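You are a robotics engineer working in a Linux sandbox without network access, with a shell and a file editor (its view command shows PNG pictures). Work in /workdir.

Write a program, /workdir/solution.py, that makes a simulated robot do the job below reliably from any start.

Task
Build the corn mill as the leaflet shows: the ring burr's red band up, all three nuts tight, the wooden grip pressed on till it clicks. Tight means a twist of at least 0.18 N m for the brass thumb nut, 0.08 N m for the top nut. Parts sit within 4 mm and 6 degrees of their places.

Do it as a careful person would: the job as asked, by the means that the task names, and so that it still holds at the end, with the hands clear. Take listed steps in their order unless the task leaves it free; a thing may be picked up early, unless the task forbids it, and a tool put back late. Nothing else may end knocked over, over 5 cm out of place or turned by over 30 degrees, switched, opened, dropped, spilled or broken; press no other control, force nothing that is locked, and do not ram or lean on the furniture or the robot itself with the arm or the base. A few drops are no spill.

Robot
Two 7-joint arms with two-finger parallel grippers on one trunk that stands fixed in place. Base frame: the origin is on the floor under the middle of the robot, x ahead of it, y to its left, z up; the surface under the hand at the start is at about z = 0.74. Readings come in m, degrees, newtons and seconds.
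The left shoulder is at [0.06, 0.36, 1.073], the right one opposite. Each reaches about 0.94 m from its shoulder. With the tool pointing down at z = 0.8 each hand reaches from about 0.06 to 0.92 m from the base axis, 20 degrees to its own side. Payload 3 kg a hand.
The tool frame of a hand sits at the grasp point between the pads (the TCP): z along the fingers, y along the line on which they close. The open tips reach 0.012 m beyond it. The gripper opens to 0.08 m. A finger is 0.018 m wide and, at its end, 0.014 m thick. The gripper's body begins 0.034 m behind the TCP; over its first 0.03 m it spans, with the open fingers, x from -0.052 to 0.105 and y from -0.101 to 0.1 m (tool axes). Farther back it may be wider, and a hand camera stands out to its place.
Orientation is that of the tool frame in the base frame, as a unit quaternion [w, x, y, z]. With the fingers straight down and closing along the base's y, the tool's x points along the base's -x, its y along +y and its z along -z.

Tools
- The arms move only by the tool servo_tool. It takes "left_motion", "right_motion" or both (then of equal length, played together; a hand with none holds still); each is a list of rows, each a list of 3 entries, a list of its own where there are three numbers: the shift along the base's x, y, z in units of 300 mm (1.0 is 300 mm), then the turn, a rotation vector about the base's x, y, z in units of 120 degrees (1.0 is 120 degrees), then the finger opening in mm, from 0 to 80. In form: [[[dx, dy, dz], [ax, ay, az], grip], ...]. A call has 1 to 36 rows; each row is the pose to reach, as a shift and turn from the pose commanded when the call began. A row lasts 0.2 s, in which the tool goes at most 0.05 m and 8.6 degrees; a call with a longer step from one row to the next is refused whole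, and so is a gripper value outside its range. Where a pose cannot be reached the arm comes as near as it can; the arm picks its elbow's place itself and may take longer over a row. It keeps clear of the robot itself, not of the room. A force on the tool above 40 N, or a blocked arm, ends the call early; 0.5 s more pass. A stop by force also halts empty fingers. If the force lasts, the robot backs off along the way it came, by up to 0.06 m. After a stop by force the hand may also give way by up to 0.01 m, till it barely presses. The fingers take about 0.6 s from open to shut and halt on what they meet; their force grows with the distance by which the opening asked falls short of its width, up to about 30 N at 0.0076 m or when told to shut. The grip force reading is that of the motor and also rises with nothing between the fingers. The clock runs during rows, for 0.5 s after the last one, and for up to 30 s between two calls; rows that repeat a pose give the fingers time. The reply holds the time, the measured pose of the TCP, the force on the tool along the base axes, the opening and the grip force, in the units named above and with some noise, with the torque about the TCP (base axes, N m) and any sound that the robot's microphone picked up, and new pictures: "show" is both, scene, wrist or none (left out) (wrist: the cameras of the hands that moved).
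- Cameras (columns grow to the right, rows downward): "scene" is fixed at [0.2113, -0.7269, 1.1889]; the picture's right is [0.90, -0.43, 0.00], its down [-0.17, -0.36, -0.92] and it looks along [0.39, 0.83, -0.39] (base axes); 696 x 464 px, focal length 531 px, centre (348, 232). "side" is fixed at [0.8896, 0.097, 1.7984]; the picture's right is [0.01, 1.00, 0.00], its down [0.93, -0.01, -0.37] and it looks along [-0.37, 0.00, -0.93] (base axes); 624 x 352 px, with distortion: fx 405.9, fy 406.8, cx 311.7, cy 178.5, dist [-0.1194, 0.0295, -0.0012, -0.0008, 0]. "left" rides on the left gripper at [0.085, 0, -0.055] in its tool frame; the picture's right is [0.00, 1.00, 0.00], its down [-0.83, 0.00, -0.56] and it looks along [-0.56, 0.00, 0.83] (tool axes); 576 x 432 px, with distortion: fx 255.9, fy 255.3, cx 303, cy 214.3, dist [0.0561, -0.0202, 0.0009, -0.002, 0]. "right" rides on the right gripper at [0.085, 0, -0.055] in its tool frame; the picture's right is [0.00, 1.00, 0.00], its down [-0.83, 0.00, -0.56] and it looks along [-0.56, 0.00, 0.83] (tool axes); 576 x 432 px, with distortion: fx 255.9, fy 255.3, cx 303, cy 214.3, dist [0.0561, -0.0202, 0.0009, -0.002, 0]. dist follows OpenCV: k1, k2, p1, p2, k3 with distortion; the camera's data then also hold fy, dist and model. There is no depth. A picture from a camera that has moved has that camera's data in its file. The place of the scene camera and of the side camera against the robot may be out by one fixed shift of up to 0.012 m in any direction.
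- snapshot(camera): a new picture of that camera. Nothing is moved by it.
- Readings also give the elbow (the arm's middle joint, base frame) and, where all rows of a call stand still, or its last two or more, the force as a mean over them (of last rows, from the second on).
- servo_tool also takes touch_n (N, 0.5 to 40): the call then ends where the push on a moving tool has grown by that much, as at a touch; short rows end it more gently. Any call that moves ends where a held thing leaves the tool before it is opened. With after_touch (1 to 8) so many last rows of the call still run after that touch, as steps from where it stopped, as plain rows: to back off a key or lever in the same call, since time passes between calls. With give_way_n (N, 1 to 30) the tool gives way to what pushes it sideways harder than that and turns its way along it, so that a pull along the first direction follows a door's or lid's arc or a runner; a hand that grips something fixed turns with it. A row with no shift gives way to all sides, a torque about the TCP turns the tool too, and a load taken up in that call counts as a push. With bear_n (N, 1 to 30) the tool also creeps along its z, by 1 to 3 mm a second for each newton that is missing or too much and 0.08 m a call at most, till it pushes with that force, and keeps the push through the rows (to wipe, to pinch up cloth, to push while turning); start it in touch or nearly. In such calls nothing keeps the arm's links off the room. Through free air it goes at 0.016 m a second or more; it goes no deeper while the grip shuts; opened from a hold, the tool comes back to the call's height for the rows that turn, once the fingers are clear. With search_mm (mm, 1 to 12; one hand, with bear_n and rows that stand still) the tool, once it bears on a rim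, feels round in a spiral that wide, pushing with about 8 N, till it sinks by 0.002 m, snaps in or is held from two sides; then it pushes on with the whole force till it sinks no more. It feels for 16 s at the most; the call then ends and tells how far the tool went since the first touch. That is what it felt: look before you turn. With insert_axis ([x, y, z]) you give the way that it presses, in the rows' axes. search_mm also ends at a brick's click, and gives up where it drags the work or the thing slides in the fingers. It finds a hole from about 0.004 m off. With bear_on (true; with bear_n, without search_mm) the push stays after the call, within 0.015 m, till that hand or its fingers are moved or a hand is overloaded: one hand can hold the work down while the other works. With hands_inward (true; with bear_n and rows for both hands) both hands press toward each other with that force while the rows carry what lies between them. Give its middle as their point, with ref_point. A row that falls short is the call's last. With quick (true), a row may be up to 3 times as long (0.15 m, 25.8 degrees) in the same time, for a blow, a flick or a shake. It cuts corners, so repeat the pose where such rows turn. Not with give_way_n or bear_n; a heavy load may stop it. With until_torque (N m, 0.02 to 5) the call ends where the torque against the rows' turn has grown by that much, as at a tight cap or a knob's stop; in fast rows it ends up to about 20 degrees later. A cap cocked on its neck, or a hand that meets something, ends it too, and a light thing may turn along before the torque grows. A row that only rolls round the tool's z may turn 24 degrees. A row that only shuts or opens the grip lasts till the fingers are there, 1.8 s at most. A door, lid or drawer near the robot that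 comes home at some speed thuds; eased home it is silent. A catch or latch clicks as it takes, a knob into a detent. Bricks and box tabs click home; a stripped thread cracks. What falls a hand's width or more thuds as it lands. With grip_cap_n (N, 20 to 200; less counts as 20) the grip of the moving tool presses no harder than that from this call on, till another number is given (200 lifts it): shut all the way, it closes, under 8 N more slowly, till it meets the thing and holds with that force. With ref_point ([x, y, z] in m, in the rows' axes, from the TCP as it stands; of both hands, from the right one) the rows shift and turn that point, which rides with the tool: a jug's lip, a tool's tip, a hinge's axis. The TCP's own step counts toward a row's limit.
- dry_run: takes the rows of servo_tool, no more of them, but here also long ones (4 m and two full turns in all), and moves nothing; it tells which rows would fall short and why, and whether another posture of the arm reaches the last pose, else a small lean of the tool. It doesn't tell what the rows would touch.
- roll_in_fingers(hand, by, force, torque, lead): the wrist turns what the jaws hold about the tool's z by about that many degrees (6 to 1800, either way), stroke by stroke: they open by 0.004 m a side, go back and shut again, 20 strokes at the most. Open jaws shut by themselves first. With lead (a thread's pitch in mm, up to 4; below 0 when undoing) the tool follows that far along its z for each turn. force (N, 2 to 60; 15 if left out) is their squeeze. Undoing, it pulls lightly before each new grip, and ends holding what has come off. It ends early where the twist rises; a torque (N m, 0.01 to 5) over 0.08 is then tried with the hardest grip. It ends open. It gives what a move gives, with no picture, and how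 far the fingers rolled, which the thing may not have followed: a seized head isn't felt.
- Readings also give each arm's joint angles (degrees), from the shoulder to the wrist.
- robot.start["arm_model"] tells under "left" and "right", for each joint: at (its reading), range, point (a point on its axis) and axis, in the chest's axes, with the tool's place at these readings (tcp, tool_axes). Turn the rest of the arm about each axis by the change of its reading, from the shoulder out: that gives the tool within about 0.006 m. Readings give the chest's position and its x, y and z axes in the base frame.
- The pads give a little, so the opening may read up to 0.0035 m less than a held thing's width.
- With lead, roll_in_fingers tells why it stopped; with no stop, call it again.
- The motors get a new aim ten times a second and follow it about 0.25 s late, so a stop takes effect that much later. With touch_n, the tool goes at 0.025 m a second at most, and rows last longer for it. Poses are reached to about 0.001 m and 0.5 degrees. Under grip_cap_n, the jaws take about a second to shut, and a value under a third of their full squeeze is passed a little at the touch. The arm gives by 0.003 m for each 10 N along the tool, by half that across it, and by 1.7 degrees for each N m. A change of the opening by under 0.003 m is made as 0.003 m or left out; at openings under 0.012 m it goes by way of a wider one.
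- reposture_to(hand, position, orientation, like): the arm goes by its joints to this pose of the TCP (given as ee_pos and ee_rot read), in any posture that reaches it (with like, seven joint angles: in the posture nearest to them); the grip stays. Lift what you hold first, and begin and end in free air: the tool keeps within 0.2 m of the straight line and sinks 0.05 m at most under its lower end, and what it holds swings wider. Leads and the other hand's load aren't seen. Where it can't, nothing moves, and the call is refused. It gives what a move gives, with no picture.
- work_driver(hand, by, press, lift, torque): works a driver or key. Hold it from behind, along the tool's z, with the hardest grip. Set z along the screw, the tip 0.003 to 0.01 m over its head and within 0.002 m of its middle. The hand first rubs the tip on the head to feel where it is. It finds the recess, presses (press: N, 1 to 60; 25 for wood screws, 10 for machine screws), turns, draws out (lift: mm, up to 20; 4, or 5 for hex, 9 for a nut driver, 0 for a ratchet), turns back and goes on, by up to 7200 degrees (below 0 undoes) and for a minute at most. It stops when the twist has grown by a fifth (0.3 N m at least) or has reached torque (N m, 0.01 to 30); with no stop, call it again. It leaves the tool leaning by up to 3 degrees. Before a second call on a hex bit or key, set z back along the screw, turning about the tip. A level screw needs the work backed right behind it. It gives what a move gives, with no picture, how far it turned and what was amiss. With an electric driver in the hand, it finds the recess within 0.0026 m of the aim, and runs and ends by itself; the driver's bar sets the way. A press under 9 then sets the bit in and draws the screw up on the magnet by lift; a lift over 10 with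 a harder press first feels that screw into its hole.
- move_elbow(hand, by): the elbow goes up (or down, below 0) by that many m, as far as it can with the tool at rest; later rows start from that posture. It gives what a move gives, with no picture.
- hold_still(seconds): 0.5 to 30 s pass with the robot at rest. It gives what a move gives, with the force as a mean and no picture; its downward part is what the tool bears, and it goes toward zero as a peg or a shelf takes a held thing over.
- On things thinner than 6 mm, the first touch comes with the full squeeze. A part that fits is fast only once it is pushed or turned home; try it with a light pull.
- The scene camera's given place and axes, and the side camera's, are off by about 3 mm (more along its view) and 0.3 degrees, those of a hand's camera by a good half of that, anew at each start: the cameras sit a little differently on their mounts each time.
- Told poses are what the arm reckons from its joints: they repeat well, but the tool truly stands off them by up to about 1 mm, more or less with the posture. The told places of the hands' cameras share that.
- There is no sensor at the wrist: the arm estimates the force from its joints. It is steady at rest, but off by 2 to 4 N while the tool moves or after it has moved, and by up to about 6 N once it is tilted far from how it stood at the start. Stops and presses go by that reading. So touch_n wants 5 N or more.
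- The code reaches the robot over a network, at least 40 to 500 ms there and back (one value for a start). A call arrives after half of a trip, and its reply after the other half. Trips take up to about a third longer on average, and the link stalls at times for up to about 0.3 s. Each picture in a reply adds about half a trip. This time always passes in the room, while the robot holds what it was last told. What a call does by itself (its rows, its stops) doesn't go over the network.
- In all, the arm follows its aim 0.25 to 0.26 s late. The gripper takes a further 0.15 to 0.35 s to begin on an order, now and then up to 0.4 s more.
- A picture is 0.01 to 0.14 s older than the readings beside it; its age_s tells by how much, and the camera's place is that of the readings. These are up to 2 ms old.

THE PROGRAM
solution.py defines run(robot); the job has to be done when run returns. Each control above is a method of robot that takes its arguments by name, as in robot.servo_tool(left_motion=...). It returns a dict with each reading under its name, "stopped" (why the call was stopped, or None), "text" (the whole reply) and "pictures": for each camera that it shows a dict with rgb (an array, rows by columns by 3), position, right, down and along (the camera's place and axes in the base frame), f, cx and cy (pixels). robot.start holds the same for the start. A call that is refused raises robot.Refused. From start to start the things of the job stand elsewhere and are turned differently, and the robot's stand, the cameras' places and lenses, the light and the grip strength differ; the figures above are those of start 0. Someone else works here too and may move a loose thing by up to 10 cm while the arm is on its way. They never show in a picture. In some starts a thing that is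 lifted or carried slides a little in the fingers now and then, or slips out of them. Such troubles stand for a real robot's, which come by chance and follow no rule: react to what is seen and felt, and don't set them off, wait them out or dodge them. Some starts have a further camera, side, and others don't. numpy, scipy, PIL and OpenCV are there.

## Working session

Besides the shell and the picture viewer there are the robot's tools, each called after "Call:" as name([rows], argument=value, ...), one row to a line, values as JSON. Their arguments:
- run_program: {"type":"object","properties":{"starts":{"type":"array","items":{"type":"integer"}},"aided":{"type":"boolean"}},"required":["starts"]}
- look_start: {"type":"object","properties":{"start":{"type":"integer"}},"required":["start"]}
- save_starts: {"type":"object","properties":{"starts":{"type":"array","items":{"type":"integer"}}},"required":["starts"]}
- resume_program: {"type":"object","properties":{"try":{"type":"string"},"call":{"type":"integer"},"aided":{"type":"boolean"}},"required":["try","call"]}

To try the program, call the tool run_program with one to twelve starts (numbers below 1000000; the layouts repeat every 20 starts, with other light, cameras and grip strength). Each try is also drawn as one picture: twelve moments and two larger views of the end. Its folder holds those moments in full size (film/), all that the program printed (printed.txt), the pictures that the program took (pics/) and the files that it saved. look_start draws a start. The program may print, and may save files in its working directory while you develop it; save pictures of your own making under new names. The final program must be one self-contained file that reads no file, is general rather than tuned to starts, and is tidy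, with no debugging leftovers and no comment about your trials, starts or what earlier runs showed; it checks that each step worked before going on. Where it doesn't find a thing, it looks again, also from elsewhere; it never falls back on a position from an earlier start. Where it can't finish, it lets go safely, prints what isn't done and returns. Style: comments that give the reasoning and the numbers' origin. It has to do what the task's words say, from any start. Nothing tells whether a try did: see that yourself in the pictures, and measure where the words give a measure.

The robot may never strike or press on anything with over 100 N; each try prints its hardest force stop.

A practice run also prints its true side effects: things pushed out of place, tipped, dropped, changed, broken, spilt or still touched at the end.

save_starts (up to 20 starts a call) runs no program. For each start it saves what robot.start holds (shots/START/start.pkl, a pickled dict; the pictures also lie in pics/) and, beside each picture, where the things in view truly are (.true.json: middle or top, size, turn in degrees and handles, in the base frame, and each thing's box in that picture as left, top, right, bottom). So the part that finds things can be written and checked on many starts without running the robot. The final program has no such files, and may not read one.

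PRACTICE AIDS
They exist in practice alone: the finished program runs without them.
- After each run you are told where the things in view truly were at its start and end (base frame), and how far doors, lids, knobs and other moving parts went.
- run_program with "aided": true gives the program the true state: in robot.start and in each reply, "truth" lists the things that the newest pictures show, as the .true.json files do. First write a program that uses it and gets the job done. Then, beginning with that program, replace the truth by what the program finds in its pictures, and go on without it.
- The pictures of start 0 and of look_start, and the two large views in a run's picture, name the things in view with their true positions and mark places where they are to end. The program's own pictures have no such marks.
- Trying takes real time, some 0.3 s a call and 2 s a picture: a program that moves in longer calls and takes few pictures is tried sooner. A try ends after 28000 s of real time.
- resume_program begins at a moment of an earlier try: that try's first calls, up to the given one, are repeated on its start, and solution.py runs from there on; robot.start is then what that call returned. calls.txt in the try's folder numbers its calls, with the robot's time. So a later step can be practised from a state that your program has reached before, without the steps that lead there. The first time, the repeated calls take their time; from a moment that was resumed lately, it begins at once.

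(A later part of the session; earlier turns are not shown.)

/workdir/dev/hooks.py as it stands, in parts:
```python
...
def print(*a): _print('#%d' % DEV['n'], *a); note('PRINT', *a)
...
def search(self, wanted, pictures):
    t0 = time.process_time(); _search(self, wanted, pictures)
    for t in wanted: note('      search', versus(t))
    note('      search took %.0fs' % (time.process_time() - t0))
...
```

Call:
run_program(starts=[229,225], aided=true)

```text
start 229: the program ran to its end; ended at 1668 s after 767 calls; force stops 0; side effects: none; picture: runs/019_start229/film.png
truly, at the start (base frame, m): mill body middle [0.47, 0.047, 0.82], turned 177.0 degrees; meal drawer middle [0.28, 0.145, 0.758], turned -28.0 degrees; spindle middle [0.419, 0.217, 0.818], turned -69.0 degrees; cone burr middle [0.412, 0.38, 0.754], turned 106.0 degrees; ring burr middle [0.594, 0.215, 0.754], turned 92.0 degrees; copper hopper middle [0.286, 0.385, 0.765], turned 136.0 degrees; bridge middle [0.47, -0.228, 0.746], turned 14.0 degrees; spacer middle [0.251, -0.141, 0.75], turned -58.0 degrees; crank middle [0.634, -0.247, 0.751], turned -104.0 degrees; brass thumb nut middle [0.561, -0.139, 0.747], turned 40.0 degrees; brass thumb nut middle [0.51, -0.105, 0.747], turned -56.0 degrees; top nut middle [0.371, -0.31, 0.75], turned 20.0 degrees; wooden grip middle [0.371, -0.409, 0.756], turned 28.0 degrees; mill leaflet middle [0.759, 0.042, 0.873], turned -91.0 degrees; peg block middle [0.419, 0.217, 0.75], turned -69.0 degrees
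truly, at the end (base frame, m): mill body middle [0.469, 0.048, 0.82], turned 177.0 degrees; meal drawer middle [0.469, 0.051, 0.772], turned 178.0 degrees; spindle middle [0.468, 0.025, 0.862], turned 135.0 degrees; cone burr middle [0.468, 0.025, 0.822], turned -158.0 degrees; ring burr middle [0.467, 0.026, 0.821], turned 119.0 degrees; copper hopper middle [0.467, 0.026, 0.852], turned 63.0 degrees; bridge middle [0.468, 0.026, 0.884], turned -3.0 degrees; spacer middle [0.468, 0.025, 0.9], turned -63.0 degrees; crank middle [0.503, 0.044, 0.919], turned 28.0 degrees; brass thumb nut middle [0.532, 0.022, 0.897], turned -55.0 degrees; brass thumb nut middle [0.404, 0.028, 0.897], turned -150.0 degrees; top nut middle [0.468, 0.025, 0.931], turned 139.0 degrees; wooden grip middle [0.371, -0.409, 0.756], turned 28.0 degrees
#541 Trouble: the top nut doesn't show between the fingers.
#571 Trouble: the top nut doesn't show between the fingers.
#624 Trouble: the top nut doesn't show between the fingers.
#682 Trouble: the crank doesn't show on the spindle.
#701 Trouble: the crank doesn't show on the spindle.
#723 Trouble: the crank doesn't show on the spindle.
#742 Trouble: the crank doesn't show on the spindle.
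#764 Trouble: the crank doesn't show on the spindle.
#764 Stopped, as the crank doesn't show on the spindle. Not done: tighten the top nut, put the grip on, press the grip home.

start 225: the program ran to its end; ended at 1845 s after 774 calls; force stops 0; side effects: none; picture: runs/019_start225/film.png
truly, at the start (base frame, m): mill body middle [0.412, 0.09, 0.82], turned -84.0 degrees; meal drawer middle [0.299, 0.245, 0.758], turned -92.0 degrees; spindle middle [0.472, 0.273, 0.818], turned -56.0 degrees; cone burr middle [0.56, 0.242, 0.754], turned -155.0 degrees; ring burr middle [0.418, 0.446, 0.754], turned -138.0 degrees; copper hopper middle [0.29, 0.432, 0.765], turned 96.0 degrees; bridge middle [0.568, 0.035, 0.746], turned -111.0 degrees; spacer middle [0.593, 0.177, 0.75], turned 83.0 degrees; crank middle [0.464, -0.076, 0.751], turned 97.0 degrees; brass thumb nut middle [0.264, 0.008, 0.747], turned -56.0 degrees; brass thumb nut middle [0.238, -0.083, 0.747], turned 141.0 degrees; top nut middle [0.365, -0.283, 0.75], turned -53.0 degrees; wooden grip middle [0.402, -0.193, 0.756], turned -77.0 degrees; mill leaflet middle [0.736, 0.063, 0.873], turned -89.0 degrees; peg block middle [0.472, 0.273, 0.75], turned -56.0 degrees
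truly, at the end (base frame, m): mill body middle [0.411, 0.09, 0.82], turned -85.0 degrees; meal drawer middle [0.408, 0.089, 0.772], turned -85.0 degrees; spindle middle [0.433, 0.093, 0.862], turned 172.0 degrees; cone burr middle [0.433, 0.092, 0.823], turned -9.0 degrees; ring burr middle [0.433, 0.092, 0.821], turned -148.0 degrees; copper hopper middle [0.433, 0.092, 0.852], turned 133.0 degrees; bridge middle [0.433, 0.092, 0.884], turned -85.0 degrees; spacer middle [0.433, 0.093, 0.9], turned -32.0 degrees; crank middle [0.393, 0.09, 0.919], turned -175.0 degrees; brass thumb nut middle [0.428, 0.155, 0.897], turned -135.0 degrees; brass thumb nut middle [0.439, 0.028, 0.897], turned -133.0 degrees; top nut middle [0.433, 0.093, 0.931], turned -160.0 degrees; wooden grip middle [0.402, -0.193, 0.756], turned -77.0 degrees; roller middle [0.518, -0.74, 0.763], turned 0.0 degrees
#324 Trouble: the mill isn't where it was.
#471 Trouble: the top nut doesn't show between the fingers.
#576 Trouble: the top nut doesn't show between the fingers.
#620 Trouble: the top nut doesn't show between the fingers.
#676 Trouble: the crank doesn't show on the spindle.
#708 Trouble: the crank doesn't show on the spindle.
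#730 Trouble: the crank doesn't show on the spindle.
#749 Trouble: the crank doesn't show on the spindle.
#771 Trouble: the crank doesn't show on the spindle.
#771 Stopped, as the crank doesn't show on the spindle. Not done: tighten the top nut, put the grip on, press the grip home.
```

```bash
cd /workdir; cat > dev/n.py <<'E'
import sys,re
# usage: n.py run from to [-v]   (call numbers); hides travel and snapshots unless -v
a,b=int(sys.argv[2]),int(sys.argv[3]); n=0
for l in open('/workdir/runs/%s/notes.txt'%sys.argv[1]):
    m=re.match(r'#(\d+)',l)
    if m: n=int(m.group(1))
    if not a<=n<=b: continue
    if '-v' not in sys.argv and m and (' snap ' in l or (' repo ' in l and '[\'' not in l)): continue
    if '-e' in sys.argv and m and not re.search("stopped|heard|search_mm",l): continue
    l=re.sub(r'\[\s+','[',l.rstrip()); l=re.sub(r'  +',' ',l); l=re.sub(r'(serv|snap|repo|roll) (\S*>)?(\w+>\w+)',r'\3',l); l=l.replace('stopped: stopped in ','').replace(" lean 0.0","").replace("{'touch_n': 6}","T6")
    print(l[:260])
E
python dev/n.py 019_start229 0 150
```

```text
==== STEP 0 find the parts at call 0 cpu 1
#1 t1 survey>set_grip l p[523.0 98.1 1063.6] yaw -0 lean 0 F[0.0 0.0 0.0] w80.0
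#3 t4 survey>set_grip r p[493.0 -246.0 1055.1] yaw -0 lean 0 F[0.1 0.1 0.0] w80.0
#9 t10 survey>set_grip l p[480.4 280.9 1083.7] yaw -0 lean 40 F[2.6 0.9 -1.0] w80.0
#11 t12 survey>set_grip r p[479.5 -280.1 1083.3] yaw -0 lean 40 F[-1.2 -0.5 1.0] w80.0
 search mill body [467.0 23.6 740.0] yaw 176.8 ERR[1.8 1.0 0.0] dyaw -0.2
 search drawer [208.5 -81.1 0.0] yaw 154.7 ERR[1.2 -0.2 0.0] dyaw -0.5
 search peg block [60.3 -190.7 0.0] yaw -156.6 ERR[1.6 -0.3 0.0] dyaw -0.8
 search hopper [201.4 -351.6 0.0] yaw -176.8 ERR[0.5 -0.9 0.0]
 search bridge [-16.9 252.8 0.0] yaw -162.5 ERR[0.0 1.8 0.0] dyaw 0.3
 search crank [-188.9 222.4 0.0] yaw 79.1 ERR[0.0 -1.2 0.0] dyaw -0.1 trueyaw -104.0
 search thumb nut [-103.1 157.8 0.0] yaw -176.8 ERR[-0.2 0.7 0.0] trueyaw 40.0
 search thumb nut [-49.8 127.0 0.0] yaw -176.8 ERR[0.3 1.0 0.0] trueyaw -56.0
 search grip [70.9 437.9 0.0] yaw -176.8 ERR[-0.9 0.6 0.0]
 search ring burr [-115.8 -197.5 0.0] yaw -176.8 ERR[0.4 0.6 0.0]
 search cone burr [75.4 -353.7 0.0] yaw -176.8 ERR[0.6 -0.9 0.0]
 search spacer [207.2 177.2 0.0] yaw -176.8 ERR[0.7 0.8 0.0]
 search top nut [77.6 339.1 0.0] yaw -176.8 ERR[0.3 0.6 0.0] trueyaw 20.0
 search took 13s
==== STEP 1 put the drawer in at call 16 cpu 21
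 PLAN peg block right hold 0 cost 0.1
#17 t40 surround>set_grip r p[-174.0 234.6 384.7] yaw -177 lean 15 F[0.7 1.2 -0.2] w22.2
 confirm peg block [58.2 -190.6 0.0] yaw -156.2 ERR[-0.5 -0.2 0.0] dyaw -0.4 sup 0.80/110 (0.6s)
#22 t50 surround>advance r p[58.1 -190.9 150.0] yaw -157 lean 0 F[0.8 -0.1 0.7] w22.2 T6
 confirm peg block [58.4 -190.5 0.0] yaw -156.1 ERR[-0.3 -0.1 0.0] dyaw -0.3 sup 0.82/124 (0.3s)
 confirm cone burr [74.3 -352.4 0.0] yaw -176.8 ERR[-0.4 0.3 0.0] sup 0.63/112 (0.0s)
#25 t53 surround>advance r p[58.6 -190.6 121.1] yaw -156 lean 0 F[-0.1 0.8 1.1] w22.2 T6
#26 t54 pinch>surround r p[58.7 -190.6 121.3] yaw -156 lean 0 F[-0.2 1.2 0.8] w22.2
#27 t55 pinch>set_grip r p[58.7 -190.6 121.3] yaw -156 lean 0 F[-0.1 1.3 0.9] w7.4
#28 t57 set_aside>slide r p[59.1 -233.0 121.3] yaw -156 lean 0 F[-0.7 0.8 0.2] w7.4
#29 t58 slide>set_grip r p[59.1 -232.9 121.3] yaw -156 lean 0 F[-0.7 0.6 0.2] w21.5
#30 t60 set_aside>slide r p[58.5 -232.6 180.5] yaw -156 lean 0 F[-0.9 0.1 0.1] w21.5
 confirm peg block [58.3 -231.9 0.0] yaw -156.3 ERR[-0.7 0.6 0.0] dyaw -0.5 sup 0.84/111 (0.3s)
 PLAN drawer right hold 1 cost 1.7
#33 t63 surround>set_grip r p[58.5 -232.6 181.3] yaw -156 lean 0 F[-0.6 -0.0 0.0] w69.7
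 confirm drawer [207.5 -81.6 0.0] yaw 155.0 ERR[0.1 -0.8 0.0] dyaw -0.2 sup 0.63/547 (0.8s)
#38 t74 surround>advance r p[197.2 -103.7 49.9] yaw 65 lean 15 F[-0.2 -0.0 -0.2] w69.7 T6
 confirm drawer [207.1 -81.3 -0.0] yaw 155.0 ERR[-0.2 -0.4 -0.0] dyaw -0.2 sup 0.65/687 (0.5s)
#41 t78 surround>advance r p[195.7 -104.6 21.9] yaw 65 lean 15 F[0.6 -0.6 -0.7] w69.7 T6
#42 t78 pinch>surround r p[197.1 -103.8 22.0] yaw 65 lean 15 F[0.8 -0.8 -0.6] w69.7
#43 t80 pinch>set_grip r p[196.9 -103.9 22.0] yaw 65 lean 15 F[0.7 -0.5 -0.6] w55.6
#46 t84 fetch>take r p[197.0 -103.0 81.6] yaw 65 lean 15 F[-0.3 -0.0 -0.6] w55.6
 measure_mill mill body [469.2 23.9 740.0] yaw 176.9 ERR[-0.4 0.7 -0.0] dyaw -0.1 sup (1.2s)
 confirm ring burr [-115.0 -198.8 0.0] yaw -176.9 ERR[-0.6 -1.2 0.0] sup 0.60/223 (0.1s)
#51 t95 serv insert_drawer r p[0.5 -139.6 46.1] yaw -90 lean 15 F[-1.1 -0.1 -0.2] w55.6 T6
 measure_mill mill body [469.2 23.7 740.1] yaw 176.9 ERR[-0.5 0.8 0.1] dyaw -0.1 sup (1.6s)
 measure_load drawer [-0.0 -164.0 24.6] yaw 0.1 lean 0.5 ERR[-0.2 0.5 0.7] dyaw 0.1 sup 0.63/759 0.63/758 (0.3s)
#54 t100 lower>advance r p[-0.0 -139.5 37.1] yaw -90 lean 15 F[-1.4 0.0 0.5] w55.6 T6
#55 t103 insert_drawer>advance r p[-0.3 -91.0 36.8] yaw -90 lean 15 F[-0.2 -0.3 -0.7] w55.6 T6
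#56 t104 let_go>set_grip r p[0.1 -90.0 36.8] yaw -90 lean 15 F[-0.4 -0.2 -0.5] w65.7
#57 t105 serv insert_drawer r p[0.8 -90.4 81.7] yaw -90 lean 15 F[0.1 0.2 -0.3] w65.7
==== STEP 2 push the drawer home at call 57 cpu 34
#59 t109 push_drawer>set_grip r p[0.1 -155.0 89.9] yaw -90 lean 15 F[-1.1 0.8 0.4] w29.6
 measure_mill mill body [468.9 24.0 739.9] yaw 176.8 ERR[-0.1 0.6 -0.1] dyaw -0.2 sup (1.1s)
#62 t115 push_drawer>advance r p[-0.3 -155.2 38.2] yaw -90 lean 15 F[-0.2 0.3 -0.1] w29.6 T6
#63 t119 push_drawer>advance r p[0.5 -88.1 38.2] yaw -90 lean 15 F[-1.6 -0.2 -0.7] w29.6 T6
#64 t121 serv push_drawer r p[-0.2 -82.0 38.1] yaw -90 lean 15 F[-0.8 -0.5 -1.2] w29.6 T6 ['stopped in row 7 (right hand): TOUCH']
#65 t122 serv push_drawer r p[0.1 -96.1 37.9] yaw -90 lean 15 F[-0.2 0.5 -1.0] w29.6
#66 t123 serv push_drawer r p[-0.0 -110.2 89.7] yaw -90 lean 15 F[0.6 1.2 -1.1] w29.6
 measure_mill mill body [468.8 24.1 739.7] yaw 176.9 ERR[0.1 -0.6 -0.3] dyaw -0.1 sup (1.1s)
 measure_rise drawer [0.1 -58.4 14.0] yaw -0.1 lean 0.1 ERR[-0.1 -0.4 -0.3] dyaw -0.3 sup 0.04/277 0.04/266 0.04/262 0.03/255 (1.6s)
==== STEP 3 put the peg block back at call 68 cpu 38
 PLAN peg block right hold 0 cost 0.1
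#69 t129 surround>set_grip r p[-0.4 -110.3 89.8] yaw -90 lean 15 F[0.6 1.0 -1.0] w21.7
 confirm peg block [59.9 -232.2 0.3] yaw -66.2 ERR[-0.6 -0.2 0.0] dyaw -0.3 sup 0.82/110 (0.5s)
#74 t135 surround>advance r p[59.9 -232.3 148.5] yaw -66 lean 0 F[-0.7 1.1 -0.9] w21.7 T6
 confirm peg block [59.7 -232.2 0.3] yaw -66.2 ERR[-0.9 -0.3 0.0] dyaw -0.3 sup 0.84/123 (0.3s)
 confirm cone burr [75.3 -353.5 0.3] yaw -176.9 ERR[-0.8 -1.2 0.0] sup 0.68/65 (0.1s)
#77 t139 surround>advance r p[60.3 -232.4 121.6] yaw -66 lean 0 F[-0.4 0.9 -0.7] w21.7 T6
#78 t140 pinch>surround r p[58.7 -232.0 121.1] yaw -66 lean 0 F[0.2 0.9 -1.4] w21.7
#79 t141 pinch>set_grip r p[59.4 -232.1 121.4] yaw -66 lean 0 F[-0.7 0.7 0.0] w7.5
#80 t143 return_block>slide r p[60.9 -190.5 121.4] yaw -66 lean 0 F[-0.4 0.1 0.1] w7.5
#81 t144 slide>set_grip r p[60.9 -190.6 121.4] yaw -66 lean 0 F[-0.3 0.2 0.0] w21.6
#82 t146 return_block>slide r p[61.6 -191.2 181.1] yaw -66 lean 0 F[-0.2 0.4 -0.2] w21.6
 confirm peg block [61.0 -191.8 0.3] yaw -65.8 ERR[-0.4 0.1 0.0] dyaw 0.1 sup 0.83/111 (0.2s)
==== STEP 4 fit the spindle at call 84 cpu 41
 PLAN spindle right hold 0 cost 0.1
#85 t149 surround>set_grip r p[61.5 -191.1 181.2] yaw -66 lean 0 F[-0.1 0.3 -0.2] w21.6
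 confirm peg block [61.0 -192.1 0.3] yaw -66.1 ERR[-0.3 -0.2 0.0] dyaw -0.2 sup 0.83/111 (0.7s)
 measure_pin spindle [61.0 -192.0 6.3] yaw -66.1 lean 0.5 ERR[-0.2 -0.5 -0.0] dyaw -0.2 trueyaw -69.0 sup 0.63/127 (0.0s)
 confirm ring burr [-115.6 -199.1 0.3] yaw -176.9 ERR[-1.0 -1.6 0.0] sup 0.67/277 (0.1s)
#89 t154 surround>advance r p[60.7 -190.7 149.5] yaw -66 lean 1 F[0.0 -0.7 0.1] w21.6 T6
 confirm peg block [60.8 -191.8 0.3] yaw -66.2 ERR[-0.5 0.1 0.0] dyaw -0.3 sup 0.83/124 (0.4s)
 measure_pin spindle [60.9 -191.7 6.3] yaw -66.2 lean 0.6 ERR[-0.3 -0.0 -0.0] dyaw -0.3 trueyaw -69.0 sup 0.67/167 (0.0s)
 confirm ring burr [-116.0 -198.6 0.3] yaw -176.9 ERR[-1.4 -1.1 0.0] sup 0.63/240 (0.1s)
#92 t158 surround>advance r p[61.0 -189.9 121.6] yaw -66 lean 1 F[0.1 0.2 0.5] w21.6 T6
#93 t159 pinch>surround r p[61.2 -190.8 121.1] yaw -66 lean 1 F[-0.2 0.8 0.5] w21.6
#94 t160 pinch>set_grip r p[61.1 -190.8 120.9] yaw -66 lean 0 F[-0.4 0.9 0.5] w7.5
#95 t162 fetch>take r p[60.5 -190.6 181.5] yaw -66 lean 0 F[0.3 1.4 -2.3] w7.5
 measure_mill mill body [468.8 24.6 739.8] yaw 176.9 ERR[0.1 -1.1 -0.2] dyaw -0.1 sup (0.5s)
 measure_load spindle [0.6 0.6 90.4] yaw -60.0 lean 0.2 ERR[0.7 0.2 0.3] dyaw -0.1 trueyaw -63.0 sup 0.56/178 0.54/179 (0.1s)
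#100 t168 stack>thread r p[-0.2 -0.2 183.9] yaw -60 lean 0 F[0.8 0.7 0.3] w7.5 {'touch_n': 8}
#101 t169 stack>thread r p[0.0 -0.3 183.9] yaw -60 lean 0 F[1.1 0.4 0.4] w7.5 {'touch_n': 8}
#102 t171 lower>advance r p[-0.5 -0.6 164.7] yaw -60 lean 1 F[0.6 0.3 1.5] w7.5 T6 ['stopped in row 7 (right hand): TOUCH']
#103 t173 stack>set_grip r p[-0.5 -0.6 164.7] yaw -60 lean 1 F[0.8 0.5 1.1] w15.6
#104 t174 stack>retreat r p[-0.5 -0.1 215.3] yaw -60 lean 1 F[-0.7 1.1 -0.7] w15.6
 measure_mill mill body [469.5 24.5 739.9] yaw 176.9 ERR[-0.6 -1.0 -0.1] dyaw -0.1 sup (0.7s)
 measure_pin spindle [0.0 0.0 50.0] yaw -0.0 lean 0.4 ERR[-0.2 -0.1 -0.1] dyaw -0.1 trueyaw -63.0 sup 0.60/107 (0.0s)
 measure_rise spindle [0.0 -0.0 50.1] yaw -0.0 lean 0.4 ERR[-0.2 -0.1 -0.0] dyaw -0.1 trueyaw -63.0 sup 0.58/101 0.54/107 0.48/115 0.48/123 (0.1s)
==== STEP 5 fit the cone burr at call 106 cpu 45
 PLAN cone burr left hold 0 cost 1.1
#107 t179 surround>set_grip l p[206.2 -665.2 410.4] yaw -132 lean 0 F[0.1 -0.5 0.3] w36.5
 confirm cone burr [76.4 -352.2 0.1] yaw -161.9 ERR[-0.3 -0.4 0.0] sup 0.66/167 (0.6s)
 confirm peg block [62.3 -189.7 0.1] yaw -66.1 ERR[0.3 0.6 0.0] dyaw -0.2 sup 0.77/165 (0.1s)
 confirm hopper [203.2 -350.1 0.1] yaw -176.9 ERR[0.4 -0.1 0.0] sup 0.76/530 (0.1s)
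#113 t190 surround>advance l p[76.1 -352.5 58.3] yaw -162 lean 48 F[-3.5 -0.6 -0.9] w36.5 T6
 confirm cone burr [76.2 -352.1 0.1] yaw -161.9 ERR[-0.5 -0.3 0.0] sup 0.57/200 0.57/200 (0.5s)
 search hopper [209.1 -427.4 0.1] yaw -176.9 ERR[0.0 -0.7 0.0]
 search took 0s
 confirm hopper [209.1 -427.4 0.1] yaw -176.9 ERR[0.0 -0.7 0.0] sup 0.06/564 0.11/628 0.68/473 (0.6s)
#116 t194 surround>advance l p[76.1 -352.8 29.7] yaw -161 lean 48 F[-3.7 -1.2 0.0] w36.5 T6
#117 t195 pinch>surround l p[76.4 -351.4 30.7] yaw -162 lean 48 F[-3.6 -1.2 -0.7] w36.5
#118 t197 pinch>set_grip l p[76.2 -351.3 30.9] yaw -162 lean 48 F[-4.1 -0.4 1.2] w19.1
#121 t200 fetch>take l p[77.1 -351.4 90.5] yaw -162 lean 48 F[-2.9 -2.3 -3.2] w19.1
 measure_mill mill body [469.0 24.6 740.0] yaw 176.8 ERR[-0.1 -1.0 -0.0] dyaw -0.2 sup (0.8s)
 measure_load cone burr [0.0 2.0 216.9] yaw 90.1 lean 0.7 ERR[0.2 0.2 -0.1] sup 0.38/151 0.39/149 (0.1s)
 measure_pin spindle [0.0 0.0 50.0] yaw -0.0 lean 0.4 ERR[0.3 -0.1 -0.0] dyaw -0.2 trueyaw -63.0 sup 0.00/0 (0.0s)
#126 t208 thread>aim l p[-24.8 1.0 247.4] yaw 90 lean 49 F[0.4 -1.0 0.1] w19.1 T6
 measure_pin spindle [0.0 0.0 50.0] yaw -0.0 lean 0.4 ERR[0.3 -0.1 -0.0] dyaw -0.2 trueyaw -63.0 sup 0.00/0 (0.0s)
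#129 t211 stack>thread l p[0.2 0.8 227.9] yaw 90 lean 49 F[-0.3 -1.3 -0.1] w19.1 {'touch_n': 8}
#130 t212 stack>thread l p[0.0 0.4 227.8] yaw 90 lean 50 F[-0.4 -2.2 -0.4] w19.1 {'touch_n': 8}
#131 t220 lower>advance l p[-0.0 -0.2 122.5] yaw 90 lean 49 F[0.4 -0.9 0.5] w19.1 T6
#132 t221 lower>advance l p[0.2 -0.6 111.4] yaw 90 lean 49 F[0.9 -0.4 -1.1] w19.1 T6
#133 t222 stack>set_grip l p[0.1 -0.5 111.5] yaw 90 lean 49 F[0.8 -0.6 0.0] w27.0
#134 t224 stack>retreat l p[0.3 -0.2 214.6] yaw 90 lean 49 F[-1.1 -1.4 -0.6] w27.0
 measure_mill mill body [468.7 24.0 740.0] yaw 176.7 ERR[0.1 -0.4 -0.0] dyaw -0.3 sup (0.8s)
 measure_pin spindle [0.0 0.0 50.0] yaw -0.0 lean 0.1 ERR[0.4 0.1 -0.0] dyaw -0.3 trueyaw -63.0 sup 0.38/40 (0.1s)
 measure_rise cone burr [-0.1 -0.5 75.7] yaw -0.0 lean 0.4 ERR[0.1 0.5 7.7]!! sup 0.14/211 0.13/217 0.12/215 0.13/225 (1.2s)
==== STEP 6 fit the ring burr at call 136 cpu 53
 PLAN ring burr left hold 0 cost 4.6
#137 t233 surround>set_grip l p[0.1 -0.9 214.4] yaw 90 lean 49 F[-0.9 -1.5 -0.5] w67.1
 confirm ring burr [-114.3 -198.1 0.0] yaw 63.3 ERR[-0.2 -0.1 0.0] sup 0.59/331 (0.6s)
#142 t240 surround>advance l p[-114.0 -197.5 56.0] yaw 63 lean 45 F[1.9 -1.1 1.3] w67.1 T6
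 confirm ring burr [-114.1 -198.2 0.0] yaw 63.3 ERR[-0.0 -0.2 0.0] sup 0.62/417 (0.4s)
#145 t243 surround>advance l p[-114.2 -198.6 28.2] yaw 63 lean 45 F[1.1 -0.7 1.1] w67.1 T6
#146 t244 pinch>surround l p[-114.1 -197.6 28.5] yaw 64 lean 45 F[1.7 -0.5 0.5] w67.1
#147 t246 pinch>set_grip l p[-114.2 -197.6 28.5] yaw 64 lean 45 F[1.9 -0.2 0.4] w53.0
#150 t249 fetch>take l p[-113.5 -198.3 88.1] yaw 64 lean 45 F[1.0 0.2 -1.5] w53.0
```

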